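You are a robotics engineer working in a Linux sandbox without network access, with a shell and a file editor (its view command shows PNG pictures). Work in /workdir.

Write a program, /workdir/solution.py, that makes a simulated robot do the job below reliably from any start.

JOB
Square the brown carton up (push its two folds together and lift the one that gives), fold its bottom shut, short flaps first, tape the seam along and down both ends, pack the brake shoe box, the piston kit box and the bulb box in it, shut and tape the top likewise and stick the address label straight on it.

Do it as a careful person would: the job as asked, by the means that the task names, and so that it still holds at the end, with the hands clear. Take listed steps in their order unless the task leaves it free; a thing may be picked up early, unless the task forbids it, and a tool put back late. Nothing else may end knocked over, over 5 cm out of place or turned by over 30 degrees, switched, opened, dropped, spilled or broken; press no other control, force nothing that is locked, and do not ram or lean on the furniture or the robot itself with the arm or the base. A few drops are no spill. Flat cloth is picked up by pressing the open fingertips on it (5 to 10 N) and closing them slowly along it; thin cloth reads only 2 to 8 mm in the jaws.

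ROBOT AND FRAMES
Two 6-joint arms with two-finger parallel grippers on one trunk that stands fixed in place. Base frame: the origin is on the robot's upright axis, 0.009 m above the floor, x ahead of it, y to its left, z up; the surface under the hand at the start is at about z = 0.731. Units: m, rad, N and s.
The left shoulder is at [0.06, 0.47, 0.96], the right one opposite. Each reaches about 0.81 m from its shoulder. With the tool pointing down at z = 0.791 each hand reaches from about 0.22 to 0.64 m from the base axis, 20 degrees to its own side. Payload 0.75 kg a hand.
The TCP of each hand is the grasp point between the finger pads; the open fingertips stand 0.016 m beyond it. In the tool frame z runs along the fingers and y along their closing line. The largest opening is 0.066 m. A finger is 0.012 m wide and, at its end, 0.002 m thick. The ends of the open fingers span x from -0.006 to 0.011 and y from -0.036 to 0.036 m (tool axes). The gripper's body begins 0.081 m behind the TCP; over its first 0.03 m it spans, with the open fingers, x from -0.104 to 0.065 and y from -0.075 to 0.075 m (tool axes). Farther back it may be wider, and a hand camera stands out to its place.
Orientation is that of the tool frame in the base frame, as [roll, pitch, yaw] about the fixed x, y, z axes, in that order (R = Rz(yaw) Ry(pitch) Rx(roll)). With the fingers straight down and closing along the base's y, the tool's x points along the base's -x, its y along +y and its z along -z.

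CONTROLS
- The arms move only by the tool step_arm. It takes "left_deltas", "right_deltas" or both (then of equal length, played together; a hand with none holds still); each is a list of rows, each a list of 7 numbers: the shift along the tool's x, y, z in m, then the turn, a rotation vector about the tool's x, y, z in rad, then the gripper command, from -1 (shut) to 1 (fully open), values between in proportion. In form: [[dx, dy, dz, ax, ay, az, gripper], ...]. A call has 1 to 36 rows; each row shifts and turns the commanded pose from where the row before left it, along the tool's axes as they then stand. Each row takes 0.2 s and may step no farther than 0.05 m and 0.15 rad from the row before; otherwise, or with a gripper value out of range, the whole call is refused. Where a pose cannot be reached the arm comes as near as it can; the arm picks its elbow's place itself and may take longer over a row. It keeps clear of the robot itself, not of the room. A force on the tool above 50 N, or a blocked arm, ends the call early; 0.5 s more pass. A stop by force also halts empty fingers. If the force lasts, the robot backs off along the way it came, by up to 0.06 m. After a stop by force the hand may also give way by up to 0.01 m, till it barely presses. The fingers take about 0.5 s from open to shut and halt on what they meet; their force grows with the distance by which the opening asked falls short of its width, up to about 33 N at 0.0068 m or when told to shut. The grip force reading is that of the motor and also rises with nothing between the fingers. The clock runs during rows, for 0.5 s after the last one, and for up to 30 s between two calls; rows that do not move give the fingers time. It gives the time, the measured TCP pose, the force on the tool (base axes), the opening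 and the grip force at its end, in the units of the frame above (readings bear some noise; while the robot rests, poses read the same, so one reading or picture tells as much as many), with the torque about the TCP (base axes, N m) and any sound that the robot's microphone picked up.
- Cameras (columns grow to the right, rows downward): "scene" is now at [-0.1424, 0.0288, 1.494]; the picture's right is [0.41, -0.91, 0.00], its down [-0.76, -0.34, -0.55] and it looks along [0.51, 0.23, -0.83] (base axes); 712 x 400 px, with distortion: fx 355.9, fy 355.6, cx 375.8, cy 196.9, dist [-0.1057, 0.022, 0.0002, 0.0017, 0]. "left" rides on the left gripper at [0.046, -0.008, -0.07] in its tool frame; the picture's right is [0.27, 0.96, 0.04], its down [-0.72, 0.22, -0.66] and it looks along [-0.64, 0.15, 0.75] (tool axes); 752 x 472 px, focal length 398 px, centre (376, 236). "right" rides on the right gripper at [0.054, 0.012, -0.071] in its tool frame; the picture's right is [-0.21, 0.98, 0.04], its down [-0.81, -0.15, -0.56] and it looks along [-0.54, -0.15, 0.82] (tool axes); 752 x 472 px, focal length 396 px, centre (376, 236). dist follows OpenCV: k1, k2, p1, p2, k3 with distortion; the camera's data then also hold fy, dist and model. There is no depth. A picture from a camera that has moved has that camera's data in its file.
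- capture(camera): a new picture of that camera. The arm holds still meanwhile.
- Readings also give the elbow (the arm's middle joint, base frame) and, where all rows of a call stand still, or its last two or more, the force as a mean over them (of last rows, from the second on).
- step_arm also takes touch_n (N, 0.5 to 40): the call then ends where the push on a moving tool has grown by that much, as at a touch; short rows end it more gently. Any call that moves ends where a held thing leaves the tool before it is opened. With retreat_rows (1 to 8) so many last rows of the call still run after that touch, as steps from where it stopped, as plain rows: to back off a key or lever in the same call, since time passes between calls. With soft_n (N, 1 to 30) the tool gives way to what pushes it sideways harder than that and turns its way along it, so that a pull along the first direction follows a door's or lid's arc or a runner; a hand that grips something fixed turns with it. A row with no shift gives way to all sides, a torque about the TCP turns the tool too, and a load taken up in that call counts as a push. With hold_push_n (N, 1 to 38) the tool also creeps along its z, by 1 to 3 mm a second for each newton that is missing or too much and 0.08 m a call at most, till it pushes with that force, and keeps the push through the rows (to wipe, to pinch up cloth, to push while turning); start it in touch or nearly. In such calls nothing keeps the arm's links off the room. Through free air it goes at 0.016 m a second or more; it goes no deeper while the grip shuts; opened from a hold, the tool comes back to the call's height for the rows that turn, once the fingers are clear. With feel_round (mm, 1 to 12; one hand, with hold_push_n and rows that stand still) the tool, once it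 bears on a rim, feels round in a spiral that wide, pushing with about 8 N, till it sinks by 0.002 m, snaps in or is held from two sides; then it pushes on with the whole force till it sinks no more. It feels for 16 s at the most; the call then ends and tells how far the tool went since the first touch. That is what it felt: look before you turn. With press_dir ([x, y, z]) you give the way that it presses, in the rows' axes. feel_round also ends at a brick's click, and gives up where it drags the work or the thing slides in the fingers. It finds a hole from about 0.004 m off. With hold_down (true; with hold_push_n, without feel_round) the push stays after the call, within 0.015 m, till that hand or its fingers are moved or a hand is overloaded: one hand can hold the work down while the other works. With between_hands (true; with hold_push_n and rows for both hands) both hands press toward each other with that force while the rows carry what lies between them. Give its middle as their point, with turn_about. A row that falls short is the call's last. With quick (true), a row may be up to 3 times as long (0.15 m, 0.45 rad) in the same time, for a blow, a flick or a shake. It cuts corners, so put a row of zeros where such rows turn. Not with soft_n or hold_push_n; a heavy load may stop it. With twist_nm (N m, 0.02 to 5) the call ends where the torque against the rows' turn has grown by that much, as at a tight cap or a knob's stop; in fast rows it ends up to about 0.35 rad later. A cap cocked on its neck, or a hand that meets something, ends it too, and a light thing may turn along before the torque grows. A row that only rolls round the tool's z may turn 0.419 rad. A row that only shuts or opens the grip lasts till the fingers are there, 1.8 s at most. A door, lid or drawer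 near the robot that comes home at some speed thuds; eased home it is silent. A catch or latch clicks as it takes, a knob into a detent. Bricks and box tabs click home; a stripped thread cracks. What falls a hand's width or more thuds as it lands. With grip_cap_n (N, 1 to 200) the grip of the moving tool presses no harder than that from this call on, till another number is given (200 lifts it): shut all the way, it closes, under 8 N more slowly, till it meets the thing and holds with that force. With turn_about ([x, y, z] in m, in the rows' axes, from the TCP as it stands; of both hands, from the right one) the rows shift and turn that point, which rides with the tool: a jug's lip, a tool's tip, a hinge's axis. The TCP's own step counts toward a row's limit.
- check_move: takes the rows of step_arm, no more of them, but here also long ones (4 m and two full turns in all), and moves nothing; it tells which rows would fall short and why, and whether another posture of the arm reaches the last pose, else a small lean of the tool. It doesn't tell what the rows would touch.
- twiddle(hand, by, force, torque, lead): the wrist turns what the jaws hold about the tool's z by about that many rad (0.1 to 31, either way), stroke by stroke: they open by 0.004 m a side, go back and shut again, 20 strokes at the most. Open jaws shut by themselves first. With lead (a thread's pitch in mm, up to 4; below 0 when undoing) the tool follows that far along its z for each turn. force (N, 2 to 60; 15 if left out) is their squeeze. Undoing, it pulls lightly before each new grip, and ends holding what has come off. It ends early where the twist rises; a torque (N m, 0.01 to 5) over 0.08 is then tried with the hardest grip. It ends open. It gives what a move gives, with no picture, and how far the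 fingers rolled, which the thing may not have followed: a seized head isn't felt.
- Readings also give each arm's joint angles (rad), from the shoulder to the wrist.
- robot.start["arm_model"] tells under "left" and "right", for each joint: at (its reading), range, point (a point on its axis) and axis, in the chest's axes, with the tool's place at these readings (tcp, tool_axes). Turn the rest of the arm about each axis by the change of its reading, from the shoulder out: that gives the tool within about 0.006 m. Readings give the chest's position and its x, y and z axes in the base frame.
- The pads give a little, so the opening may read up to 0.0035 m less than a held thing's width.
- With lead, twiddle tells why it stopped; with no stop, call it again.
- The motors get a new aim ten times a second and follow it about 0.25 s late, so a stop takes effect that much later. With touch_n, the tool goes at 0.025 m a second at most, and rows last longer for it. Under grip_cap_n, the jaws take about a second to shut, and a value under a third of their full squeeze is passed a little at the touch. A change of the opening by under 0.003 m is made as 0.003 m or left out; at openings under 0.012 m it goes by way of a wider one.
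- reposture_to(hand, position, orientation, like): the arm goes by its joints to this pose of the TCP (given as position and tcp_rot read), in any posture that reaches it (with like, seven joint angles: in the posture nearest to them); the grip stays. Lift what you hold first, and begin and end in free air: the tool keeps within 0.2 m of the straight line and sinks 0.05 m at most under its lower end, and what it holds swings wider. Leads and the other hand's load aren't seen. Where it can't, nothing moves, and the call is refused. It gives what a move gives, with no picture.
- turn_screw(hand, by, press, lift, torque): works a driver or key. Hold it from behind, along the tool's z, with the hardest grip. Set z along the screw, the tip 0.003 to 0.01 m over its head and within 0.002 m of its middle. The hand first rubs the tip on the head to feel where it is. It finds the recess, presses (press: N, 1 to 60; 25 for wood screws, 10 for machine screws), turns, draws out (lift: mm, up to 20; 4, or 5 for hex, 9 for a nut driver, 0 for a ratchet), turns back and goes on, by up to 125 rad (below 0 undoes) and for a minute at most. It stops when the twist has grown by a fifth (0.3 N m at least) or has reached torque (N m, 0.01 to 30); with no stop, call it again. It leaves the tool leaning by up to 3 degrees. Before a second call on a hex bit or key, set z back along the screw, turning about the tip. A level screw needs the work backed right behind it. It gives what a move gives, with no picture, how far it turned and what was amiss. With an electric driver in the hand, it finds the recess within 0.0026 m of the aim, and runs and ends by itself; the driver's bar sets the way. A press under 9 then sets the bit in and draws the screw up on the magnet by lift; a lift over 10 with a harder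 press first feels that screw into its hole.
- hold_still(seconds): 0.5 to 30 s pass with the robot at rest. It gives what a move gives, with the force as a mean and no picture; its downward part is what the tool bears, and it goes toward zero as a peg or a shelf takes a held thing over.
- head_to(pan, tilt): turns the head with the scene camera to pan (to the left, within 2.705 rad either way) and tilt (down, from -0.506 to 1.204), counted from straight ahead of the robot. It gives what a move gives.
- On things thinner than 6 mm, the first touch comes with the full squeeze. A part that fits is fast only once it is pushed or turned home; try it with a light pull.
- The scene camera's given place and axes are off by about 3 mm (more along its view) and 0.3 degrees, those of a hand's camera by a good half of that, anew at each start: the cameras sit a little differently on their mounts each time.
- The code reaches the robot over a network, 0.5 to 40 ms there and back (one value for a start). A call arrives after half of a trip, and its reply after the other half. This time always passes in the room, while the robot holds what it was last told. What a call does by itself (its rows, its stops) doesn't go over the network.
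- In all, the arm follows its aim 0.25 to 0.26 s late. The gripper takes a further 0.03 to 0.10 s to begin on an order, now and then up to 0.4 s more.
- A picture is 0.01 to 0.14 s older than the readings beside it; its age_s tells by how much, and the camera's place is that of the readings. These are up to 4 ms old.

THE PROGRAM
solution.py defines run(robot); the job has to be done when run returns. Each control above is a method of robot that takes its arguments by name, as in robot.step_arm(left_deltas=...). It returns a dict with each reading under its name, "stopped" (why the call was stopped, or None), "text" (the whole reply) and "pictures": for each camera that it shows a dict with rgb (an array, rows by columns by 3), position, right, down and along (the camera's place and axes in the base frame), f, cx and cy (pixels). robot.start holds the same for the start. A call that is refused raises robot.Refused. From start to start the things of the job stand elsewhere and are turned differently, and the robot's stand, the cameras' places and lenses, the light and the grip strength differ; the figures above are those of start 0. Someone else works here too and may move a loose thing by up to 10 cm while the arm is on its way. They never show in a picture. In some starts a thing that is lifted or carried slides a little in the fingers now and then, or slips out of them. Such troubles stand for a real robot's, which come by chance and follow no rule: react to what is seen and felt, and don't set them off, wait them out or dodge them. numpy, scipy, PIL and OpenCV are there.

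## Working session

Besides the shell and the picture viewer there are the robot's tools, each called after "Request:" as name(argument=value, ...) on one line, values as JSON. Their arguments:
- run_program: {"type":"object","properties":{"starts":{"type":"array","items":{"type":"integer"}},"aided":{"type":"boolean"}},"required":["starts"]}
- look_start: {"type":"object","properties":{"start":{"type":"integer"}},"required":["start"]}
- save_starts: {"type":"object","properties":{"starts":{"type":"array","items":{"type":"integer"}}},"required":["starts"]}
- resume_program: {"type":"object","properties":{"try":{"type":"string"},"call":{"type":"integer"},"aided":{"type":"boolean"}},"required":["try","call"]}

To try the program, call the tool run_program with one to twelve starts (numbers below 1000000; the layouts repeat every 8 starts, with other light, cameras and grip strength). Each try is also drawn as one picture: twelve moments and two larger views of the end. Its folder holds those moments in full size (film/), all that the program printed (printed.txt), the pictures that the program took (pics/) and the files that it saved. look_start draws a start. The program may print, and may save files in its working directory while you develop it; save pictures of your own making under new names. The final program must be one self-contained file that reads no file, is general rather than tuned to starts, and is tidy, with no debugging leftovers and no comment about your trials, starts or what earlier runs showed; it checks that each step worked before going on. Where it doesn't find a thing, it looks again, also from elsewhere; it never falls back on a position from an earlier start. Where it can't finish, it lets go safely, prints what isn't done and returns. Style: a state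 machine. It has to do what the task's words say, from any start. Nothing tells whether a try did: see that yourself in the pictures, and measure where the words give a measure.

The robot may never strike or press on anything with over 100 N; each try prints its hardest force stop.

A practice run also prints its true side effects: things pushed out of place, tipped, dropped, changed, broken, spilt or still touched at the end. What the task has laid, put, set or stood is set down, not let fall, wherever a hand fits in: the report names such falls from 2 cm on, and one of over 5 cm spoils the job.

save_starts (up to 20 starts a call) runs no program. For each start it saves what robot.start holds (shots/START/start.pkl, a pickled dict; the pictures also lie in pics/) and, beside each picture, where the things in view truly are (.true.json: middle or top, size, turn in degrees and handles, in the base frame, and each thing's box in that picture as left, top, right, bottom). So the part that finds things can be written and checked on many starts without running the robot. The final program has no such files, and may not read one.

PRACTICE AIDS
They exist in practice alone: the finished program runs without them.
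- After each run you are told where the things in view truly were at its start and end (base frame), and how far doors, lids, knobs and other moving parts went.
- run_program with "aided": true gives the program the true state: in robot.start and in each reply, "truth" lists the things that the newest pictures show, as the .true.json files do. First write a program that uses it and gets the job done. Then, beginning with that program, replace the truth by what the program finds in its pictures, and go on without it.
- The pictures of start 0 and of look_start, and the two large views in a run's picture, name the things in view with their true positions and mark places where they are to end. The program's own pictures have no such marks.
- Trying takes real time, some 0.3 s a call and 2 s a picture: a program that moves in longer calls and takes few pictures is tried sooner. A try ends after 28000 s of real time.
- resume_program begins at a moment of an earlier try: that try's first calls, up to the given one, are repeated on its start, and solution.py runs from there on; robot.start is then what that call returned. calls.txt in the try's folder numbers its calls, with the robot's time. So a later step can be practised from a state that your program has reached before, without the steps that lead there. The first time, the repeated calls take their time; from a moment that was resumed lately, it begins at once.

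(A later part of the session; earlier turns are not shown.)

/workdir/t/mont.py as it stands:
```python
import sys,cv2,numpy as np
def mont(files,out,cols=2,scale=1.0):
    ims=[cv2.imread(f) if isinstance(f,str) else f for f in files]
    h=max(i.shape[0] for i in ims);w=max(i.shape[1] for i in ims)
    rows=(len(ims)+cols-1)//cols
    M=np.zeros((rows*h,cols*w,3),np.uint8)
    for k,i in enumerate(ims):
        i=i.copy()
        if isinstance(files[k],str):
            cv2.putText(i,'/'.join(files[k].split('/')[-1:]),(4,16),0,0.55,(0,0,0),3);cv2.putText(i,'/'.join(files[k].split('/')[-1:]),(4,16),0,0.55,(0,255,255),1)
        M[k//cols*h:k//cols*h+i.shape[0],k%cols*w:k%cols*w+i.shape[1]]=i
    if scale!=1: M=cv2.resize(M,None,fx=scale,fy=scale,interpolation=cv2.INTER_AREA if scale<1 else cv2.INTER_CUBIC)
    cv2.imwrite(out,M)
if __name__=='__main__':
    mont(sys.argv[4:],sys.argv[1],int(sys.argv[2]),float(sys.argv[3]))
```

```bash
cd /workdir && cat p/a_geom.py p/z_dev.py
```

```text
"""Erects, packs, tapes and labels a carton with two arms. Units: m, rad, N; names ending in _deg hold degrees."""
from dataclasses import dataclass, replace

import cv2
import numpy as np
from scipy.ndimage import gaussian_filter1d, map_coordinates, maximum_filter1d
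from scipy.spatial.transform import Rotation

# ---------------------------------------------------------------- geometry

rad, deg, sin, cos, norm = np.radians, np.degrees, np.sin, np.cos, np.linalg.norm
X, Y, Z = np.eye(3)


def vec(*values):
    return np.array(values, float)


def unit(v):
    return v / norm(v)


def turn(axis, angle):
    x, y, z = axis
    k = np.array([[0, -z, y], [z, 0, -x], [-y, x, 0]])
    return np.eye(3) + sin(angle) * k + (1 - cos(angle)) * k @ k


def from_rotvec(v):
    angle = norm(v)
    return turn(v / angle, angle) if angle > 1e-12 else np.eye(3)


def to_rotvec(R):
    return Rotation.from_matrix(R).as_rotvec()


def wrap(angle, period=2 * np.pi):
    return (angle + period / 2) % period - period / 2


def heading(v):
    return np.arctan2(v[1], v[0])


def level(angle):
    return vec(cos(angle), sin(angle), 0)


def axes(z, x):
    """Tool axes with the fingers along z and the camera on the side of x."""
    z = unit(z)
    x = unit(x - z * (x @ z))
    return np.column_stack([x, np.cross(z, x), z])


def dipped(direction, dip_deg):
    """A level direction, tipped downward."""
    return direction * cos(rad(dip_deg)) - Z * sin(rad(dip_deg))


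def mix(a, b, s):
    return [x + (y - x) * s for x, y in zip(a, b)]


@dataclass
class Pose:
    """A frame in the base frame; for a hand, gap is the opening of its jaws (None leaves them)."""
    p: np.ndarray
    R: np.ndarray
    gap: float = None

    def at(self, x, y, z):
        return self.p + self.R @ vec(x, y, z)

    def __matmul__(self, local):
        return replace(local, p=self.at(*local.p), R=self.R @ local.R)

    def inverse(self):
        return Pose(-self.R.T @ self.p, self.R.T)

    def moved(self, shift):
        return replace(self, p=self.p + shift)

    def back(self, distance):
        return self.moved(-self.R[:, 2] * distance)

    def toward(self, other, s):
        return Pose(self.p + (other.p - self.p) * s, self.R @ from_rotvec(to_rotvec(self.R.T @ other.R) * s), other.gap)


def nudge(change, pivot=np.zeros(3)):
    """A shift by change[:3] and a turn about a pivot by change[3:]."""
    R = from_rotvec(change[3:])
    return Pose(change[:3] + pivot - R @ pivot, R)


def fingertips(point, R, gap=None, x=0.004, y=0.0):
    """The hand pose that puts the spot (x, y) of the fingers' end plane on a point."""
    return Pose(point - R @ vec(x, y, 0.016), R, gap)


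class Trouble(Exception):
    """A step did not work."""


# ---------------------------------------------------------------- arms

HANDS = ('left', 'right')
SIDE = {'left': -1.0, 'right': 1.0}
SHOULDER = {'left': vec(0.06, 0.47, 0.96), 'right': vec(0.06, -0.47, 0.96)}
UPPER_ARM, FOREARM, HAND, ELBOW_CRANK = 0.30586, 0.3, 0.19974, 0.196
JOINT_LOW = vec(-3.054, -1.815, 0.035, -3.054, -1.8326, -3.054)
JOINT_HIGH = vec(3.054, 1.2217, 3.1067, 3.054, 2.199, 3.054)
JOINT_FRICTION = vec(0.0023, 0.0155, 0.0078, 0.0017, 0.0035, 0.0038)
JOINT_SAG = vec(0, 0.047, 0.021, 0.1, 0.12, 0)
JOINT_STIFFNESS = vec(160, 280, 330, 40, 160, 20)
WIDE = 0.066


def forward(hand, q):
    s = SIDE[hand]
    base = turn(Z, s * q[0])
    forearm = base @ turn(Y, q[1] + q[2])
    R = forearm @ turn(Z, s * q[3]) @ turn(Y, q[4]) @ turn(Z, s * q[5])
    upper = base @ vec(sin(q[1] + ELBOW_CRANK), 0, cos(q[1] + ELBOW_CRANK))
    return Pose(SHOULDER[hand] + upper * UPPER_ARM + forearm[:, 2] * FOREARM + R[:, 2] * HAND, R)


def joint_torques(hand, q, lever, force):
    """The torques that exert a force at a point given in the tool's axes."""
    point = forward(hand, q).at(*lever)
    return np.array([force @ (forward(hand, q + step).at(*lever) - point) for step in np.eye(6) * 1e-5]) / 1e-5


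def spare_reach(hand, pose):
    return UPPER_ARM + FOREARM - norm(pose.at(0, 0, -HAND) - SHOULDER[hand])


def postures(hand, pose):
    """The two sets of joint angles that reach a pose: wrist bent one way or the other."""
    if spare_reach(hand, pose) <= 0:
        raise Trouble(f'the {hand} hand cannot reach {pose.p.round(3)}')
    s, wrist = SIDE[hand], pose.at(0, 0, -HAND) - SHOULDER[hand]
    bend = np.arccos((wrist @ wrist - UPPER_ARM ** 2 - FOREARM ** 2) / (2 * UPPER_ARM * FOREARM))
    lift = np.arctan2(norm(wrist[:2]), wrist[2]) - np.arctan2(FOREARM * sin(bend), UPPER_ARM + FOREARM * cos(bend))
    M = (turn(Z, heading(wrist)) @ turn(Y, lift + bend)).T @ pose.R
    arm = [s * heading(wrist), lift - ELBOW_CRANK, bend + ELBOW_CRANK]
    a, b, c = s * heading(M[:, 2]), np.arccos(np.clip(M[2, 2], -1, 1)), s * np.arctan2(M[2, 1], -M[2, 0])
    return vec(*arm, a, b, c), vec(*arm, wrap(a + np.pi), -b, wrap(c + np.pi))


def joint_room(q):
    return np.min(np.minimum(q - JOINT_LOW, JOINT_HIGH - q))


def joint_path(hand, q, poses):
    path = []
    for pose in poses:
        q = min(postures(hand, pose), key=lambda option: np.abs(option - q).sum())
        path.append(q)


def best_posture(hand, poses):
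    """Joint angles at the first pose from which the others are followed farthest from the joints' ends."""
    poses = poses[:1] + [a.toward(b, s / 6) for a, b in zip(poses, poses[1:]) for s in range(1, 7)]

    def merit(q):
        return min(joint_room(np.unwrap(joint_path(hand, q, poses), axis=0)), 0.5) - 0.05 * abs(q[3])
    return max(postures(hand, poses[0]), key=merit)


class Arms:
    """Moves both arms, allowing for friction, sag, the offsets of the joints' readings and how each arm sits on the trunk."""

    def __init__(self, robot):
        self.robot = robot
        self.reply = robot.start
        self.offset, self.lead = ({hand: np.zeros(6) for hand in HANDS} for _ in range(2))
        self.seat = {hand: nudge(np.zeros(6)) for hand in HANDS}
        self.aim = {hand: self.joints(hand) for hand in HANDS}
        self.sent = {hand: forward(hand, self.reading(hand)) for hand in HANDS}
        self.gap = {hand: WIDE for hand in HANDS}
        self.heard = ''

    def reading(self, hand):
        return np.delete(self.reply[hand + '_joint angles'], 2)

    def joints(self, hand):
        return self.reading(hand) + self.offset[hand]

    def pose(self, hand):
        return self.seat[hand] @ forward(hand, self.joints(hand))

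    def goal(self, hand):
        return self.seat[hand] @ forward(hand, self.aim[hand])

    def path(self, hand, poses):
        return joint_path(hand, self.aim[hand], [self.seat[hand].inverse() @ pose for pose in poses])

    def solids(self, hand):
        return [solid(self.seat[hand], 0, 1, part) for part in arm_solids(hand, self.joints(hand), self.width(hand))]

    def lag(self, hand):
        """How far the hand stays behind its goal, as when it presses on something."""
        return self.goal(hand).p - self.pose(hand).p

    def width(self, hand):
        return self.reply[hand + '_gripper_width']

    def pressing(self, hand, pose, force, point=None):
        """The goal at which the soft arm, stopped at that pose, presses with that force at a point."""
        q = self.path(hand, [pose])[0]
        lever = vec(0.004, 0, 0.016) if point is None else pose.R.T @ (point - pose.p)
        return replace(self.seat[hand] @ forward(hand, q + joint_torques(hand, q, lever, force) / JOINT_STIFFNESS), gap=pose.gap)

    def command(self, hand):
        """The joint readings to ask for so that the arm comes to rest on its aim."""
        sag = JOINT_SAG * joint_torques(hand, self.aim[hand], (0, 0, -0.14), Z)
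        return self.aim[hand] - self.offset[hand] + self.lead[hand] + sag

    def reposture(self, hand, q):
        """Goes to joint angles by the robot's own planner, which also sets the commanded pose outright."""
        self.aim[hand], self.lead[hand] = q, np.zeros(6)
        asked = np.clip(self.command(hand), JOINT_LOW + 0.02, JOINT_HIGH - 0.02)
        pose = self.sent[hand] = forward(hand, asked)
        self.reply = self.robot.reposture_to(hand=hand, position=pose.p.tolist(), like=np.insert(asked, 2, 0).tolist(),
                                             orientation=Rotation.from_matrix(pose.R).as_euler('xyz').tolist())

    def take_up(self, hand):
        """Takes up the command where the arm stands."""
        try:
            self.reposture(hand, self.joints(hand))
        except self.robot.Refused:
            self.sent[hand] = forward(hand, self.reading(hand))

    def follow(self, paths, gaps=None, **options):
        """Plays joint paths of equal length; returns whether they ran to their end."""
        rows = {hand: [] for hand in paths}
        for i in range(min(map(len, paths.values()))):
            goals, pieces = {}, 1
            for hand, path in paths.items():
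                pull = self.lead[hand] + (path[i] - self.aim[hand]) * JOINT_FRICTION / 0.001
                self.lead[hand], self.aim[hand] = np.clip(pull, -JOINT_FRICTION, JOINT_FRICTION), path[i]
                if gaps and gaps[hand][i] is not None:
                    self.gap[hand] = gaps[hand][i]
                a, b = self.sent[hand], forward(hand, self.command(hand))
                pieces = max(pieces, 1 + int(max(norm(b.p - a.p) / 0.045, norm(to_rotvec(a.R.T @ b.R)) / 0.14)))
                goals[hand] = b
            for hand, goal in goals.items():
                for left in range(pieces, 0, -1):
                    a, b = self.sent[hand], self.sent[hand].toward(goal, 1 / left)
                    row = [*a.R.T @ (b.p - a.p), *to_rotvec(a.R.T @ b.R), min(1, 2 * self.gap[hand] / WIDE - 1)]
                    rows[hand].append([float(value) for value in row])
                    self.sent[hand] = b
        count = min(map(len, rows.values()))
        for part in np.array_split(np.arange(count), -(-count // 36)):
            deltas = {hand + '_deltas': [rows[hand][i] for i in part] for hand in rows}
            self.reply = self.robot.step_arm(**deltas, **options)
            self.heard += ''.join(line for line in self.reply['text'].split('\n') if line.startswith('heard'))
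            if self.reply['stopped'] or 'out of reach' in self.reply['text']:
                for hand in rows:
                    self.take_up(hand)
                return False
        return True

    def swing(self, **targets):
        """Moves through free air by the joints. A target is joint angles, a pose, or a list of the poses to come."""
        ends, count = {}, 1
        for hand, target in targets.items():
            target = [target] if isinstance(target, Pose) else target
            if isinstance(target, list):
                self.gap[hand] = self.gap[hand] if target[0].gap is None else target[0].gap
                target = best_posture(hand, [self.seat[hand].inverse() @ pose for pose in target])
            start = self.aim[hand]
            if start[4] * target[4] < 0:
                before, after = sorted(np.clip((vec(-0.2, 0.2) - start[4]) / (target[4] - start[4]), 0, 1))
                self.swing(**{hand: start + (target - start) * before})
                self.reposture(hand, start + (target - start) * after)
            change = np.abs(target - self.aim[hand]) / vec(0.07, 0.08, 0.1, 0.13, 0.13, 0.13)
            ends[hand], count = target, max(count, 1 + int(change.max()))
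        shares = [*np.arange(1, count + 1) / (count + 0.3), 1, 1]
        self.follow({hand: [self.aim[hand] + (end - self.aim[hand]) * s for s in shares] for hand, end in ends.items()})

    def sweep(self, poses_at, count, rest=1, **options):
        """Follows poses_at(s), a pose for each moving hand, as s goes from 0 to 1."""
        steps = [poses_at(min(1, i / count)) for i in range(1, count + rest + 1)]
        poses = {hand: [step[hand] for step in steps] for hand in steps[0]}
        return self.follow({hand: self.path(hand, poses[hand]) for hand in poses},
                           {hand: [pose.gap for pose in poses[hand]] for hand in poses}, **options)

    def line(self, step=0.02, left=None, right=None, **options):
        ends = {hand: (self.goal(hand), pose) for hand, pose in zip(HANDS, (left, right)) if pose}
        count = 1 + int(max(max(norm(b.p - a.p) / step, norm(to_rotvec(a.R.T @ b.R)) / 0.08) for a, b in ends.values()))
        return self.sweep(lambda s: {hand: a.toward(b, s) for hand, (a, b) in ends.items()}, count, **options)

    def jaws(self, hand, gap, force=200):
        self.follow({hand: [self.aim[hand]] * 4}, {hand: [gap] * 4}, grip_cap_n=force)
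        return self.width(hand)


import pickle, base64, traceback, time, zlib
np.set_printoptions(precision=4,suppress=True,linewidth=200)
DEVOFF={0:[[0.32,0,-0.45,-0.54,1.11,-2.83],[-1.31,-0.1,-0.1,3.11,0.6,-1.52]],3:[[0.56,-0.14,0.57,-0.97,-1.76,-2.38],[0.9,-0.33,0.94,-0.86,-3.14,3.08]]}
def log(*a):
    with open('log.txt','a') as f: print(*a,file=f)
I_=lambda v:','.join(str(int(round(x))) for x in v)
class Spy:
    def __init__(s,robot): s.r=robot;s.start=robot.start;s.Refused=robot.Refused;s.n=DEV['call'];s.shots=[];s.T={};s.seen={};s.moved=set();s.saves=[];s.trace=[];s.job=None;s.snd=[]
    def __getattr__(s,name):
        def f(**k):
            r=getattr(s.r,name)(**k);s.n+=1
            if name=='capture':
                a=s.job.arms;p=dict(r['pictures'][k['camera']]);p['rgb']=cv2.imencode('.png',p['rgb'])[1].ravel()
                s.shots.append(dict(cam=k['camera'],tag=s.job.state,pic=p,off=dict(a.offset),seat=plain(a.seat),err=dict(s.job.eyes.mount_error),job=plain({k:v for k,v in s.job.__dict__.items() if k not in('arms','eyes')}),r={k:v for k,v in {**a.reply,**r}.items() if k not in('pictures','truth')},truth=r.get('truth'),n=s.n))
                s.seen={t['name'].replace('brown carton ',''):t for t in r.get('truth') or []};s.T.update(s.seen)
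            else:
                s.moved|={h for h in HANDS if h+'_deltas' in k}
                s.trace.append((s.n,s.job.state,{h:(s.job.arms.aim[h]-s.job.arms.offset[h],s.job.arms.command(h),s.job.arms.lead[h],0,h+'_deltas' in k) for h in HANDS},{k:v for k,v in r.items() if k not in('pictures','truth')}))
                if r.get('stopped'): log('  STOP',s.n,r['stopped'])
                s.snd+=[l[7:] for l in r['text'].split('\n') if l.startswith('heard')]
                ex=[l for l in r['text'].split('\n') if not any(k in l for k in('time_s','_position','tcp_rot','_force','mean force','torque:','gripper_w','joint angles','elbow:','chest','head pan','joints allow','stops so','stopped in','heard'))]
                if ex and name!='check_move': log('  note',s.n,ex)
            return r
        return f
def note(tag='',cam='scene',*more):
    a=SPY.job.arms;T=SPY.seen if cam=='' else {}
    if cam and DEV['pics']: SPY.capture(camera=cam);SPY.shots[-1]['tag']=tag;T=SPY.seen
    log(' ',f'[{len(SPY.shots)-1}]' if cam is not None else '',tag,*[f"{h[0]}({I_(a.pose(h).p*1000)}) lag({I_(a.lag(h)*1000)}) F({I_(a.reply[h+'_force'])}) w{a.width(h)*1000:.0f}" for h in HANDS if h in SPY.moved],'|',
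        *['sq%.0f'%(180-t['now'] if 'back' in n else t['now']) for n,t in T.items() if 'wall' in n][:1],*sorted(f"{''.join(w[0] for w in n.split()[1::-1])}{t['now']:.0f}" for n,t in T.items() if 'flap' in n and abs(t['now'])>1.5 and not(SPY.job.upright and 'bottom' in n and t['now']>88)),
        *[f"{n[:3]}({I_(vec(*T[n]['centre'])*1000)}){T[n].get('yaw',0):.0f}/{T[n].get('tilt','')}" for n in DEV['watch'] if n in T],*SPY.snd,*more);SPY.moved=set();SPY.snd=[]
def seen(g,f,share,*more):
    SPY.shots[-1].update(guess=plain(g),found=plain(f),tag='look '+f.name)
    note(f"look {f.name[:5]}({I_([*f.p*1000,deg(heading(f.R[:,0]))])}) by({I_([*(f.p-g.p)[:2]*1000,deg(wrap(heading(f.R[:,0])-heading(g.R[:,0])))])}) {I_(deg(f.shape)) if np.ndim(f.shape) else ''} {share:.2f}",'',*more)
def checkpoint(job):
    d={k:v for k,v in job.__dict__.items() if k not in('arms','eyes')}
    SPY.saves.append((job.state,SPY.n,pickle.dumps((plain(d),plain({k:v for k,v in job.arms.__dict__.items() if k not in('robot','reply')}),plain({k:v for k,v in job.eyes.__dict__.items() if k not in('robot','arms')}),SPY.T)),{k:v for k,v in job.arms.reply.items() if k!='pictures'}))
    log(f"== {len(SPY.saves)-1} {job.state} call {SPY.n} t={job.arms.reply['time_s']:.0f}")
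    if len(SPY.saves)>DEV['count'] or (len(SPY.saves)>1 and job.state==DEV['stop']): raise KeyboardInterrupt
def plain(v):
    if hasattr(v,'__dataclass_fields__'): return ('@',type(v).__name__,plain(v.__dict__))
    if isinstance(v,dict): return {k:plain(x) for k,x in v.items()}
    return [plain(x) for x in v] if isinstance(v,list) else v
def rich(v):
    if isinstance(v,tuple) and len(v)==3 and isinstance(v[0],str) and v[0]=='@': return globals()[v[1]](**rich(v[2]))
    if isinstance(v,dict): return {k:rich(x) for k,x in v.items()}
    return [rich(x) for x in v] if isinstance(v,list) else v
def run(robot):
    global SPY
    SPY=Spy(robot);job=SPY.job=Job(SPY)
    if DEV['saved']:
        a,b,c,SPY.T=pickle.loads(base64.b64decode(DEV['saved']));job.__dict__.update(rich(a));job.arms.__dict__.update(rich(b));job.eyes.__dict__.update(rich(c))
    if DEV['state']: job.state=DEV['state']
    try: job.run()
    except KeyboardInterrupt: pass
    except Exception: log(traceback.format_exc()[-700:]);print('EXCEPTION')
    pickle.dump(SPY.shots,open('log.pkl','wb'));pickle.dump((SPY.saves,SPY.trace),open('saves.pkl','wb'))
```

```bash
cd /workdir && cat p/b_things.py p/c_eyes.py
```

```text
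# ---------------------------------------------------------------- the things, as sets of convex solids

LENGTH, WIDTH, HEIGHT, CARD, FLAP = 0.22, 0.15, 0.101, 0.004, 0.0755
NEAR, RIGHT, FAR, LEFT = range(4)
LYING, STANDING, UPRIGHT = WIDTH / 2 + CARD, HEIGHT / 2 + FLAP, (HEIGHT + CARD) / 2

GUN_GRIP, GUN_ROLLER, ROLLER_RADIUS = vec(-0.055, -0.017, -0.004), vec(0.141, -0.05, 0), 0.0125
GUN_THICKNESS, GUN_WEIGHT = 0.058, 3.5
GUN_IN_HAND = np.diag([1.0, -1, -1])

LABEL_LENGTH, LABEL_WIDTH, FEEDER_HEIGHT = 0.114, 0.076, 0.0755

BROWN, ORANGE, WHITE = vec(1, 0, -1), vec(0.5, -0.2, -0.3), vec(0.1, 0.1, 0.1)
BLUE, RED, YELLOW = vec(-0.6, 0, 0.6), vec(0.6, -0.9, 0.3), vec(0, 0.6, -0.6)
BOXES = {'brake shoe box': (BLUE, vec(0.115, 0.055, 0.042)), 'piston kit box': (RED, vec(0.075, 0.055, 0.045)),
         'bulb box': (YELLOW, vec(0.075, 0.038, 0.038))}

CUBE = np.array([(x, y, z) for x in (-0.5, 0.5) for y in (-0.5, 0.5) for z in (-0.5, 0.5)])
BAR = np.vstack([CUBE * (1, 1, 0.8), CUBE * (1, 0.65, 1)])
DECK = vec(-0.13, 0, 0.54) + CUBE * (0.6, 1.2, 0.6)
DRUM = np.array([level(angle) / 2 + Z * z for angle in np.arange(24) * np.pi / 12 for z in (-0.5, 0.5)])
FINGER = np.array([(x, y, z) for z, xs, thickness in ((16, (-4, 11), 2), (-30, (-17, 24), 20), (-52, (-25, 30), 24), (-79, (-17, 24), 24))
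                   for x in xs for y in (0, thickness)]) / 1000
MOTOR = np.array([(x, y, z) for x, z in ((-100, -98), (-117, -126), (-74, -146), (-38, -140), (-38, -120)) for y in (-25, 25)]) / 1000


def solid(frame, middle, size, form=CUBE):
    return frame.p + (middle + form * size) @ frame.R.T


def hand_solids(pose, gap):
    fingers = [solid(pose, Y * side * gap / 2, (1, side, 1), FINGER) for side in (-1, 1)]
    return fingers + [solid(pose, (0.004, 0, -0.092), (0.041, 0.15, 0.025)), solid(pose, (0.045, 0, -0.084), (0.041, 0.042, 0.022)),
                      solid(pose, 0, 1, MOTOR), solid(pose, (-0.005, 0, -0.165), (0.066, 0.06, 0.14))]


def arm_solids(hand, q, gap):
    base = turn(Z, SIDE[hand] * q[0])
    upper = Pose(SHOULDER[hand], base @ turn(Y, q[1] + ELBOW_CRANK))
    lower = Pose(upper.at(0, 0, UPPER_ARM), base @ turn(Y, q[1] + q[2]))
    return hand_solids(forward(hand, q), gap) + [solid(link, Z * 0.14, (0.07, 0.08, 0.36)) for link in (lower, upper)]


def distance(points, block):
    """How near the points come to a solid made from CUBE; below zero if one is inside."""
    edges = block[[4, 2, 1]] - block[0]
    lengths = norm(edges, axis=1)
    beyond = np.abs((points - block.mean(0)) @ edges.T) / lengths - lengths / 2
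    return np.min(norm(np.maximum(beyond, 0), axis=1) + np.minimum(beyond.max(1), 0))


def room(hand, pose, blocks):
    """The least of a hand pose's margins: to the end of its reach, to its joints' ends and to the blocks."""
    reach = spare_reach(hand, pose) - 0.008
    if reach <= 0:
        return reach
    points = np.vstack([(part[:, None] + part[::2]).reshape(-1, 3) / 2 for part in hand_solids(pose, pose.gap or 0)] + hand_solids(pose, pose.gap or 0))
    return min(reach, max(map(joint_room, postures(hand, pose))) / 6, *(distance(points, block) for block in (DECK, *blocks)))


def roomiest(hand, poses, blocks, enough=0.008):
    """The first of the poses that has enough room, or else the one with the most."""
    return max(poses, key=lambda pose: min(room(hand, pose, blocks), enough))


@dataclass
class Thing:
    p: np.ndarray
    R: np.ndarray
    shape: np.ndarray = 0.0
    name: str = ''
    at = Pose.at
    surround, print_size = 13, 0
    spread = (0.02, 0.02, 0, 0.2)

    def varied(self, change):
        """The thing shifted by change[:3], turned by change[3] and reshaped by the rest."""
        return replace(self, p=self.p + change[:3], R=turn(Z, change[3]) @ self.R, shape=self.shape + change[4:] if len(change) > 4 else self.shape)

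    def blocks(self):
        """The room that the hands keep out of."""
        return self.solids()


@dataclass
class Carton(Thing):
    """p is the tube's middle; R has x along the long walls and z toward the end that is worked on.

    shape holds the angle between the walls, those of the four flaps at that end and that of the other end's flaps."""
    name: str = 'carton'
    colour = BROWN
    spread = (0.02, 0.02, 0, 0.2, 0.1, 0.15, 0.15, 0.15, 0.15, 0.02)

    def wall(self, side):
        """The middle of a wall, with x along it and y inward."""
        along = (X, level(self.shape[0]), -X, -level(self.shape[0]))
        R = self.R @ turn(Z, heading(along[side]))
        return Pose(self.p + self.R @ along[side - 1] * (WIDTH, LENGTH)[side % 2] / 2 - R[:, 1] * CARD / 2, R)

    def flap(self, side, angle, end=1):
        """The middle of a flap's crease, with z along the flap as it stands at that angle."""
        wall = self.wall(side)
        return Pose(wall.at(0, 0, end * (HEIGHT / 2 - CARD * (side % 2))), wall.R @ turn(X, -end * angle))

    def varied(self, change):
        """As the angle between the walls changes, the near wall stays where it is."""
        moved, reshaped = super().varied(change[:4]), super().varied(change)
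        return replace(reshaped, p=reshaped.p + moved.wall(NEAR).p - reshaped.wall(NEAR).p)

    def flap_deg(self, side):
        return deg(self.shape[1 + side])

    def folded(self, *flaps_deg):
        return replace(self, shape=vec(self.shape[0], *rad(flaps_deg), self.shape[5]))

    def lid(self):
        """The middle of the seam once the flaps are shut."""
        return Pose(self.at(0, 0, (HEIGHT + CARD) / 2), self.R)

    def solids(self):
        panels = []
        for side, length in enumerate((LENGTH, WIDTH) * 2):
            panels.append(solid(self.wall(side), 0, (length, CARD, HEIGHT - 2 * CARD * (side % 2))))
            for end, angle in ((1, self.shape[1 + side]), (-1, self.shape[5])):
                panels.append(solid(self.flap(side, angle, end), Z * end * FLAP / 2, (length - 0.0063, CARD, FLAP)))
        return panels

    def blocks(self):
        corners = (np.vstack(self.solids()) - self.p) @ self.R
        return [solid(self, (corners.max(0) + corners.min(0)) / 2, np.ptp(corners, axis=0))]


class Box(Thing):
    """p is the middle of its foot; shape is its size over the usual one."""
    surround, print_size = 61, 0.025
    spread = (0.01, 0.01, 0, 0.2, 0.04)

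    @property
    def colour(self):
        return BOXES[self.name][0]

    @property
    def size(self):
        return BOXES[self.name][1] * self.shape

    def solids(self):
        return [solid(self, Z * self.size[2] / 2, self.size)]


@dataclass
class Gun(Thing):
    """Lies on its side, with x from the handle toward the roller."""
    name: str = 'tape gun'
    colour = ORANGE

    def solids(self):
        return [solid(self, (-0.088, -0.017, 0), (0.1275, 0.0215, 0.033), BAR), solid(self, (0.036, 0.0105, 0.001), (0.107, 0.107, 0.048), DRUM)]

    def blocks(self):
        parts = (-0.088, -0.017, 0.13, 0.022), (0.036, 0.01, 0.106, 0.07), (0.036, 0.01, 0.07, 0.106), (0.11, -0.03, 0.085, 0.065)
        return [solid(self, (x, y, 0), (length, width, GUN_THICKNESS)) for x, y, length, width in parts]


@dataclass
class Label(Thing):
    """x runs along it, away from the end that hangs over the feeder."""
    name: str = 'label'
    colour, surround, print_size = WHITE, 61, 0.008

    def solids(self):
        return [solid(self, 0, (LABEL_LENGTH, LABEL_WIDTH, 0))]

    def blocks(self):
        return [solid(self, (0.0265, 0, -FEEDER_HEIGHT / 2), (0.118, 0.12, FEEDER_HEIGHT)), solid(self, 0, (LABEL_LENGTH, LABEL_WIDTH, 0.004))]


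# ---------------------------------------------------------------- eyes

CAMERAS = ('left', 'right', 'scene')
OFFSET_SPREAD = vec(0.008, 0.007, 0.005, 0.04, 0.04, 0.04)
SEAT_SPREAD = vec(0.004, 0.004, 0.001, 0.006, 0.006, 0.001)
MOUNT_SPREAD = np.outer([0.5, 0.5, 1.3], [0.002, 0.002, 0.004, 0.004, 0.004, 0.004])


class View:
    """A picture and the place that it was taken from."""

    def __init__(self, name, picture, arms, mount_error):
        self.name = name
        self.rgb = cv2.GaussianBlur(np.asarray(picture['rgb'], np.float32), (0, 0), 0.6)
        self.lens = np.array([[picture['f'], 0, picture['cx'] - 0.5], [0, picture.get('fy', picture['f']), picture['cy'] - 0.5], [0, 0, 1]])
        self.distortion = vec(*picture.get('dist', [0] * 5))
        self.given = Pose(vec(*picture['position']), np.column_stack([picture[axis] for axis in ('right', 'down', 'along')]))
        self.reading = arms.reading(name) if name in HANDS else None
        self.place(arms, mount_error)
        self.blind = np.zeros(self.rgb.shape[:2], np.uint8)
        for hand in HANDS:
            self.ignore(arms.solids(hand)[:2 if hand == name else None], 17 if name in HANDS else 5)

    def place(self, arms, mount_error):
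        name, self.camera = self.name, self.given @ nudge(mount_error)
        if name in HANDS:
            self.camera = arms.seat[name] @ forward(name, self.reading + arms.offset[name]) @ forward(name, self.reading).inverse() @ self.camera

    def project(self, points):
        x, y, z = ((points - self.camera.p) @ self.camera.R).T
        x, y = x / np.maximum(z, 0.002), y / np.maximum(z, 0.002)
        k1, k2, p1, p2, k3 = self.distortion
        r = np.minimum(x * x + y * y, 2.0)
        gain = 1 + r * (k1 + r * (k2 + r * k3)) + 2 * (p1 * y + p2 * x)
        return np.stack([x * gain + p2 * r, y * gain + p1 * r], -1) * self.lens.diagonal()[:2] + self.lens[:2, 2]

    def on_level(self, pixel, z):
        flat = cv2.undistortPoints(vec(*pixel).reshape(1, 1, 2), self.lens, self.distortion).ravel()
        ray = self.camera.R @ vec(*flat, 1)
        return self.camera.p + ray * (z - self.camera.p[2]) / ray[2]

    def cover(self, solids):
        mask = np.zeros_like(self.blind)
        for corners in solids:
            if np.max((corners - self.camera.p) @ self.camera.R[:, 2]) > 0:
                cv2.fillConvexPoly(mask, cv2.convexHull(np.int32(self.project(corners).clip(-2e4, 2e4).round())), 1)
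        return mask

    def ignore(self, solids, margin=5):
        self.blind |= cv2.dilate(self.cover(solids), np.ones((margin, margin)))

    def tint(self, thing):
        """How much of a thing's colour each pixel has, measured against the light around it, with its print filled in."""
        tint = np.float32(self.rgb @ thing.colour) / (cv2.blur(self.rgb.sum(2), (thing.surround, thing.surround)) + 30)
        span = 1 + 2 * int(thing.print_size * self.lens[0, 0] / norm(thing.p - self.camera.p) / 2)
        return cv2.morphologyEx(tint, cv2.MORPH_CLOSE, cv2.getStructuringElement(cv2.MORPH_ELLIPSE, (span, span)))

    def outline(self, solids):
        """Spots on the solids' outline, as weights of their corners, with the outward normals in the picture."""
        corners = np.vstack(solids)
        weights, normals, hulls = [np.zeros((0, len(corners)))], [np.zeros((0, 2))], []
        for own in np.split(np.eye(len(corners)), np.cumsum([len(part) for part in solids])[:-1]):
            if np.min((own @ corners - self.camera.p) @ self.camera.R[:, 2]) < 0.01:
                continue
            own = own[cv2.convexHull(np.float32(self.project(own @ corners)), returnPoints=False).ravel()]
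            pixels, sides = self.project(own @ corners), []
            for a, b, start, step in zip(own, np.roll(own, -1, 0), pixels, np.roll(pixels, -1, 0) - pixels):
                normal, count = vec(step[1], -step[0]) / (norm(step) + 1e-9), min(30, round(norm(step) / 3))
                sides.append([*normal, normal @ start])
                weights.append(a + np.outer(np.arange(0.5, count) / max(count, 1), b - a))
                normals.append(np.tile(normal, (count, 1)))
            hulls.append(np.array(sides))
        weights, normals = np.vstack(weights), np.vstack(normals)
        pixels = self.project(weights @ corners)
        free = sample(self.blind, pixels, order=0, cval=1) == 0
        for sides in hulls:
            for out in (0.4, 2.5):
                free &= np.max((pixels + normals * out) @ sides[:, :2].T - sides[:, 2], axis=1) > 0
        return weights[free], normals[free]

    def edges(self, thing, reach):
        """Pairs spots on a thing's outline with the pixels within reach at which its colour ends."""
        solids = thing.solids()
        weights, normals = self.outline(solids)
        pixels, steps = self.project(weights @ np.vstack(solids)), np.arange(-reach - 3, reach + 3.1, 0.5)
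        lines = pixels[:, None] + normals[:, None] * steps[:, None]
        drop = -gaussian_filter1d(sample(self.tint(thing), lines, order=1, mode='nearest'), 2, order=1, mode='nearest')
        hidden = maximum_filter1d(sample(self.blind, lines, order=0, cval=1), 9) > 0
        peak = (drop >= maximum_filter1d(drop, 3)) & (drop > 0.005) & ~hidden & (np.abs(steps) <= reach)
        merit = peak * (np.minimum(drop, 0.016) + 0.2 * drop) * (1 - 0.4 * (steps / reach) ** 2)
        rows = np.flatnonzero(peak.any(1))
        best = merit[rows].argmax(1)
        before, top, after = (drop[rows, best + i] for i in (-1, 0, 1))
        out = steps[best] + 0.25 * (before - after) / (before - 2 * top + after - 1e-9)
        return Edges(self, weights[rows], normals[rows], pixels[rows] + normals[rows] * out[:, None], len(pixels))


@dataclass
class Edges:
    view: View
    weights: np.ndarray
    normals: np.ndarray
    pixels: np.ndarray
    sought: int

    def misfit(self, corners):
        return np.sum((self.view.project(self.weights @ corners) - self.pixels) * self.normals, axis=1)


def sample(image, pixels, **options):
    return map_coordinates(image, [pixels[..., 1], pixels[..., 0]], **options)


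def solve(misfit, x, scale):
    """Figures of unit spread that leave the least misfit, where strays well beyond scale count for little."""
    start = misfit(x)
    slope = np.column_stack([misfit(x + step) - start for step in np.eye(len(x)) * 1e-3]) * 1e3
    step = np.zeros(len(x))
    for _ in range(12):
        weighted = slope.T / (scale ** 2 + (start + slope @ step) ** 2)
        step = -np.linalg.solve(weighted @ slope + np.eye(len(x)), weighted @ start + x)
    return x + step


def search(view, thing, turns_deg, radius):
    """The thing moved to where, within a radius, its shape stands out best in its colour."""
    seen = np.float32(1 - view.blind)
    tint = np.clip(view.tint(thing), 0, 0.16) * seen
    zone = cv2.erode(view.cover([solid(Pose(thing.p, np.eye(3)), 0, (2 * radius, 2 * radius, 0), DRUM)]), None)
    best, found = -np.inf, thing
    for angle in rad(turns_deg):
        turned = thing.varied(vec(0, 0, 0, angle))
        inside = view.cover(turned.solids())
        whole = cv2.dilate(inside, np.ones((11, 11)))
        x, y, width, height = cv2.boundingRect(whole)
        if not width:
            continue
        means = []
        for part, unseen in ((inside, 0), (whole - inside, 0.08)):
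            kernel = np.float32(part[y:y + height, x:x + width]) / part.sum()
            total, share = (cv2.filter2D(image, -1, kernel, borderType=cv2.BORDER_CONSTANT) for image in (tint, seen))
            means.append((total + unseen * 0.2 * (1 - share)) / (0.2 + 0.8 * share))
        contrast = np.where(zone, means[0] - means[1], -np.inf)
        row, column = np.unravel_index(contrast.argmax(), contrast.shape)
        if contrast[row, column] > best:
            shift = vec(column - x - width // 2, row - y - height // 2)
            best, found = contrast[row, column], replace(turned, p=view.on_level(view.project(thing.p) + shift, thing.p[2]))
    return found


def refine(view, thing):
    """Fits a thing's outline to a picture, and gives the share of the outline that is found there."""
    basis = np.diag(thing.spread)[np.nonzero(thing.spread)]
    x = np.zeros(len(basis))

    def misfit(values):
        return edges.misfit(np.vstack(thing.varied(values @ basis).solids()))

    for reach in (20, 14, 8, 4, 2.5) if view.name in HANDS else (8, 6, 4, 2.5, 2.5):
        edges = view.edges(thing.varied(x @ basis), reach)
        x = solve(misfit, x, reach / 4)
    return thing.varied(x @ basis), np.sum(np.abs(misfit(x)) < 1.25) / max(20, edges.sought)


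def locate(view, thing, turn_deg, radius):
    """Seeks a thing within a radius and so many degrees of where it is thought to be."""
    thing = search(view, thing, range(-turn_deg, turn_deg + 1, 15), radius)
    return refine(view, search(view, thing, range(-9, 10, 3), 0.04))


def table_edge(view, middle):
    """A frame on the table's front edge with x inward: the line across which the top's colour ends."""
    def colours(points):
        pixels = view.project(points.reshape(-1, 3))
        return np.stack([sample(plane, pixels, order=1) for plane in view.rgb.transpose(2, 0, 1)], -1), sample(view.blind, pixels, order=0) == 0

    rgb, seen = colours(middle + np.mgrid[-0.05:0.1:0.01, -0.35:0.35:0.01, 0:1].T)
    top = np.median(rgb[seen], axis=0)
    strip = np.mgrid[-0.0225:0.025:0.005, -0.35:0.3:0.02, 0:1].T.reshape(-1, 3)

    def contrast(frame):
        rgb, seen = colours(solid(frame, 0, 1, strip))
        return np.sum(np.sign(strip[:, 0]) * seen * (np.exp(-(norm(rgb / top - 1, axis=1) / 0.4) ** 2) - 0.5))
    return max((Pose(middle - X * away, turn(Z, angle)) for away in np.arange(0.06, 0.24, 0.005) for angle in rad(range(-30, 31, 2))), key=contrast)


class Eyes:
    def __init__(self, robot, arms):
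        self.robot, self.arms = robot, arms
        self.mount_error = {camera: np.zeros(6) for camera in CAMERAS}

    def view(self, camera='scene'):
        self.arms.reply = {**self.arms.reply, **self.robot.capture(camera=camera)}
        return View(camera, self.arms.reply['pictures'][camera], self.arms, self.mount_error[camera])

    def find_carton(self, view):
        carton = Carton(vec(0.42, -0.08, 0.745), np.column_stack([-Y, Z, -X]), rad([2, 0, 0, 0, 0, 0]))
        found, share = locate(view, carton, 45, 0.3)
        return found.varied(vec(0, 0, 0, 0, *carton.shape - found.shape))

    def follow(self, thing, camera='scene', masks=()):
        """The thing as it stands now."""
        view = self.view(camera)
        view.ignore(masks, 3)
        found, share = refine(view, thing)
        if share < 0.85:
            found, share = max((found, share), locate(view, thing, 30, 0.14), key=lambda fit: fit[1])
        seen(thing, found, share)  #D
        return found

    def find_rest(self, view, carton):
        """The table's front edge, the gun, the label and the boxes; each is masked once it is found."""
        middle, things = vec(*carton.p[:2], carton.wall(NEAR).p[2] - CARD / 2), []
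        view.ignore(carton.solids())
        for thing, turn_deg in ((Gun(middle + vec(0.03, -0.35, GUN_THICKNESS / 2), np.eye(3)), 180),
                                *[(Box(middle + vec(0.05, 0.3, 0), np.eye(3), 1.0, name), 90) for name in BOXES],
                                (Label(middle + vec(0.2, 0.33, FEEDER_HEIGHT), np.eye(3)), 75)):
            thing, share = locate(view, thing, turn_deg, 0.28)
            log(thing.name, round(share, 2))  #D
            view.ignore(thing.blocks(), 3)
            things.append(thing)
        return table_edge(view, middle), things[0], things[-1], things[1:-1]

    def calibrate(self, views, carton):
        """Finds the errors of the arms and cameras and the flat carton's place that explain all the views."""
        arms, found = self.arms, []
        asked = {hand: arms.aim[hand] - arms.offset[hand] for hand in HANDS}
        spread = np.r_[OFFSET_SPREAD, OFFSET_SPREAD, SEAT_SPREAD, SEAT_SPREAD, MOUNT_SPREAD.ravel(), 0.02, 0.02, 0.015, 0.05]

        def assume(values):
            errors = (values * spread)[:-4].reshape(-1, 6)
            arms.offset, self.mount_error = dict(zip(HANDS, errors)), dict(zip(CAMERAS, errors[4:]))
            arms.seat = {hand: nudge(error, SHOULDER[hand]) for hand, error in zip(HANDS, errors[2:])}
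            for view in views:
                view.place(arms, self.mount_error[view.name])
            return carton.varied((values * spread)[-4:])

        def misfits(values):
            corners = np.vstack(assume(values).solids())
            return [edges.misfit(corners) for edges in found]

        x = np.zeros(len(spread))
        for reach in (50, 30, 16, 8, 4, 2):
            moved = assume(x)
            found = [view.edges(moved, reach if view.name in HANDS else min(reach, 8)) for view in views]
            x = solve(lambda values: np.concatenate(misfits(values)), x, reach / 3)
        shares = [np.sum(np.abs(misfit) < 1.5) / max(20, edges.sought) for misfit, edges in zip(misfits(x), found)]
        arms.aim = {hand: asked[hand] + arms.offset[hand] for hand in HANDS}
        return assume(x), shares
```

```bash
cd /workdir && cat LD mk2 t/v.py t/h.py; ./LD 077_start9 | cut -c1-220 | tail -50
```

```text
#!/usr/bin/env python3
# log with unchanged tokens dropped. LD [run] [-p keep positions]
import sys,glob,re
a=[x for x in sys.argv[1:] if x[0]!='-']
run=sorted(glob.glob('/workdir/runs/'+(a[0] if a else '')+'*'))[-1];last={}
for l in open(run+'/log.txt'):
    l=l.rstrip()
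    if '|' in l:
        h,t=l.split('|',1);out=[]
        if '-p' not in sys.argv: h=re.sub(r' F\([^)]*\)','',re.sub(r' ([lr])\([^)]*\) lag',r' \1',h))
        for w in t.split():
            m=re.match(r'([a-z]{3}\(|sq|[bt][lrfb])(.*)',w)
            if m and re.search(r'\d',w):
                v=[int(x) for x in re.findall(r'-?\d+',w)];o=last.get(m.group(1))
                if o and len(o)==len(v) and max(abs(x-y) for x,y in zip(o,v))<=1: continue
                last[m.group(1)]=v
            out.append(w)
        l=h+'| '+' '.join(out)
    print(l[:260])
#!/usr/bin/env python3
# mk2 [-r RUN -i SAVE] [-state S] [-stop S] [-n count] [-w watch,..] [-q] [-final]
import argparse,glob,pickle,base64,re
ap=argparse.ArgumentParser()
for o in('-r','-state','-stop'): ap.add_argument(o)
ap.add_argument('-i',type=int,default=-1);ap.add_argument('-n',type=int,default=999);ap.add_argument('-w',default='brown carton');ap.add_argument('-q',action='store_true');ap.add_argument('-final',action='store_true')
a=ap.parse_args();F=sorted(glob.glob('/workdir/p/*.py'))
if a.final: s=''.join(l for f in F if 'dev' not in f for l in open(f) if not l.rstrip().endswith('#D')).rstrip()+'\n'
else:
    D=dict(call=0,saved=None,state=a.state,stop=a.stop,count=a.n,watch=a.w.split(','),pics=not a.q,reply=None)
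    if a.r:
        run=sorted(glob.glob('/workdir/runs/'+a.r+'*'))[-1];st,n,blob,r=pickle.load(open(run+'/saves.pkl','rb'))[0][a.i]
        D.update(call=n,saved=base64.b64encode(blob).decode());pickle.dump(r,open('/tmp/reply.pkl','wb'));print('resume',run.split('/')[-1],'call',n,st)
    s=''.join(open(f).read() for f in F)+f'DEV={D!r}\n'
open('/workdir/solution.py','w').write(s);compile(s,'solution.py','exec')
# view shots of the newest (or given) run: v.py [run] sel crop scale cols
import sys,glob,pickle,os,cv2,numpy as np,argparse
sys.path.insert(0,'/workdir/t')
from mont import mont
ap=argparse.ArgumentParser();ap.add_argument('-r');ap.add_argument('-i');ap.add_argument('-c');ap.add_argument('-s',type=float,default=1);ap.add_argument('-n',type=int,default=3);ap.add_argument('-l',action='store_true');ap.add_argument('-cam')
a=ap.parse_args()
run=sorted(glob.glob('/workdir/runs/*'+(a.r or '')+'*'),key=os.path.getmtime)[-1]
if a.l and os.path.exists(run+'/log.txt'): print(open(run+'/log.txt').read())
L=list(enumerate(pickle.load(open(run+'/log.pkl','rb'))))
if a.cam: L=[l for l in L if l[1]['cam'] in a.cam]
if a.i: L=eval(f'L[{a.i}]') if ':' in a.i else [L[int(i)] for i in a.i.split(',')]
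ims=[];size=None
for k,l in L:
    im=l['pic']['rgb'];im=(cv2.imdecode(im,1) if im.ndim==1 else im)[...,::-1].copy()
    if a.c:
        x,y,w,h=map(int,a.c.split(','))
        if l['cam']=='scene': im=im[y:y+h,x:x+w]
        size=(int(w*a.s),int(h*a.s))
    s=a.s if size is None else min(size[0]/im.shape[1],size[1]/im.shape[0])
    im=cv2.resize(im,None,fx=s,fy=s,interpolation=cv2.INTER_CUBIC if s>1 else cv2.INTER_AREA)
    for c,t in(((0,0,0),3),((0,255,255),1)): cv2.putText(im,f"{k} c{l.get('n')} {l['tag']}",(3,14),0,0.45,c,t)
    ims.append(im)
mont(ims,'/workdir/t/a.png',a.n)
import sys,types,pickle,glob,json,time,os,numpy as np
m=types.ModuleType('sol');sys.modules['sol']=m
exec(compile(''.join(open(f).read() for f in sorted(glob.glob('/workdir/p/*.py'))),'s','exec'),m.__dict__);from sol import *
sys.path.insert(0,'/workdir/t');from mont import mont
class Fake:
    def __init__(s,r): s.start=r
def rundir(r): return sorted(glob.glob('/workdir/runs/'+r+'*'))[-1]
def shots(r): return pickle.load(open((r if '/' in r else rundir(r))+'/log.pkl','rb'))
from scipy.optimize import least_squares
def mkview(l,off=None,err=None,seat=None):
    a=Arms(Fake(l['r']));p=dict(l['pic'])
    if p['rgb'].ndim==1: p['rgb']=cv2.imdecode(p['rgb'],1)
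    off=l.get('off') if off is None else off;err=l.get('err') if err is None else err
    if off: a.offset=off
    a.seat=seat or rich(l.get('seat')) or a.seat
    v=View(l['cam'],p,a,err[l['cam']] if err else np.zeros(6));v.raw=p['rgb'];return v
def draw(v,*things,crop=None,s=1,reach=3):
    im=v.raw[...,::-1].copy();im[v.blind>0]=im[v.blind>0]*0.7+np.array([50,0,0]);im=cv2.resize(im,None,fx=s,fy=s,interpolation=cv2.INTER_CUBIC if s>1 else cv2.INTER_AREA)
    for t in things:
        W,N=v.outline(t.solids())
        for p in v.project(W@np.vstack(t.solids())): cv2.circle(im,tuple(np.int32((p+.5)*s)),1,(0,0,255),-1)
        for p in v.edges(t,reach).pixels: cv2.circle(im,tuple(np.int32((p+.5)*s)),1,(0,255,0),-1)
    if crop:
        c=np.int32(v.project(things[0].p)*s);w,h=np.int32(np.array(crop)*s);im=cv2.getRectSubPix(im,(int(w),int(h)),(float(c[0]),float(c[1])))
    return im
def flat_truth(T):
    T={t['name'].replace('brown carton ',''):t for t in T} if isinstance(T,list) else T
    u=level(rad(T['brown carton']['yaw']));u*=-np.sign(u[1]);R=np.column_stack([u,Z,np.cross(u,Z)])
    return Carton(vec(*T['brown carton']['centre'])+R@(level(rad(2))*0.075+Y*0.002),R,rad([2,0,0,0,0,0]))
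def diff(a,b,per=np.pi): return f"d({I_((a.p-b.p)*1000)}) {deg(wrap(heading(a.R[:,0])-heading(b.R[:,0]),per)):.1f}"
def final(r,i=-1):
    sv,tr=pickle.load(open(rundir(r)+'/saves.pkl','rb'));a,b,c,T=pickle.loads(sv[i][2]);return rich(a),rich(b),rich(c),T
def cal76(n):
    "views, carton, and truth moved into the calibrated frame"
    off,err,seat,c=pickle.load(open('/workdir/t/cal76.pkl','rb'))[n];c=rich(c);L=shots(f'076_start{n}');V=[mkview(l,off,err,rich(seat)) for l in L];T=final(f'076_start{n}')[3]
    for v,l in zip(V,L): v.tag=l['tag']
    T={**json.load(open('/workdir/t/extra.json'))[str(n)],**T};t=flat_truth(T);G=Pose(c.p,c.R)@Pose(t.p,t.R).inverse()
    return V,c,{k:G@Pose(vec(*x['centre']),turn(Z,rad(x['yaw']))) for k,x in T.items() if x.get('yaw') is not None and 'centre' in x},T
def wire(v,solids,im=None,col=(0,255,0)):
    im=v.raw[...,::-1].copy() if im is None else im
    for s in solids: cv2.polylines(im,[cv2.convexHull(np.int32(v.project(s)*16))],True,col,1,cv2.LINE_AA,4)
    return im
def cut(im,c,w,h,s=1): return cv2.resize(cv2.getRectSubPix(im,(w,h),tuple(map(float,c))),None,fx=s,fy=s,interpolation=cv2.INTER_CUBIC)
def grid(ims,n): ims=ims+[ims[0]*0]*(-len(ims)%n);cv2.imwrite('/workdir/t/a.png',np.vstack([np.hstack(ims[i:i+n]) for i in range(0,len(ims),n)]))
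== 0 survey call 0 t=0
tape gun 0.97
brake shoe box 0.65
piston kit box 0.97
bulb box 0.91
label 1.0
== 1 square call 44 t=69
  [20] look carto(375,-18,756,-64) by(0,0,0) 2,2,-3,0,0,0 0.91 l(0,0,1) w66 r(0,-1,1) w66 | sq2
{'left': (0, 0.053), 'right': (0, 0.053)}
  [21] up l(0,-3,-1) w53 r(-19,29,5) w53 | sq13
  [22] 96 l(1,-4,6) w53 r(-15,15,-6) w53 | sq91 bro(375,-17,761)-65/6
  [23] 145 l(0,0,-1) w53 r(-9,0,-25) w54 | sq135 bro(374,-10,750)-65/0
== 2 stand call 64 t=123
  [24] look carto(376,-26,827,-64) by(-7,10,0) 83,3,2,-1,-1,0 0.95 l(0,0,0) w53 r(1,1,0) w53 | sq82 bro(373,-12,750)-64/0
  [25] lifted l(2,-4,11) w43 r(-9,13,7) w43 | sq75 bro(370,-5,772)-63/2
  [26] moved l(0,-3,3) w43 r(-10,14,1) w43 | bro(347,-74,899)-59/90
== 3 fold_short call 80 t=158
  [27] look carto(419,-53,875,-58) by(4,2,2) 75,-1,3,4,-1,-1 0.91 l(-1,0,-1) w43 r(1,1,-1) w43 | bro(343,-70,875)-58/90
  [28] 0 l(1,0,-2) w0 r(0,2,0) w0 | 
  [29] 35 l(-1,0,-2) w0 r(-2,2,-1) w0 | sq52 bl4 br4 bro(360,-79,875)-26/90
  [30] 55 l(-1,-1,-2) w0 r(-1,2,5) w0 | sq43 br2 bro(353,-72,875)-24/90
  [31] 70 l(0,0,-2) w0 r(0,0,4) w0 | bro(350,-69,875)-24/90
  [32] 100 l(-2,-1,-3) w0 r(-3,-2,-9) w0 | 
  [33] 142 l(-1,3,-21) w0 r(-4,-4,-18) w0 | sq39 bb5 bf5 bl-2 br-2 bro(348,-72,875)-21/90
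  [34] 65 l(0,-1,5) w0 r(1,-1,3) w0 | sq58 bro(359,-92,875)-14/89
== 4 fold_long call 99 t=182
  [35] look carto(412,-39,875,-15) by(-7,14,44) 60,-4,68,3,58,0 0.53 l(0,2,-1) w0 r(0,-1,1) w0 | sq61
", line 996, in fold_long
    arms.swing(left=[grip.back(0.08).moved(Z * 0.03), grip, pinch(carton, 'left', FAR, 80)], right=hold(0.14))
    ~~~~~~~~~~^^^^^^^^^^^^^^^^^^^^^^^^^^^^^^^^^^^^^^^^^^^^^^^^^^^^^^^^^^^^^^^^^^^^^^^^^^^^^^^^^^^^^^^^^^^^^^^^
  File "solution.py", line 275, in swing
    target = best_posture(hand, [self.seat[hand].inverse() @ pose for pose in target])
  File "solution.py", line 171, in best_posture
    return max(postures(hand, poses[0]), key=merit)
               ~~~~~~~~^^^^^^^^^^^^^^^^
  File "solution.py", line 143, in postures
    raise Trouble(f'the {hand} hand cannot reach {pose.p.round(3)}')
<run_path>.Trouble: the right hand cannot reach [ 0.402 -0.024  1.052]
```

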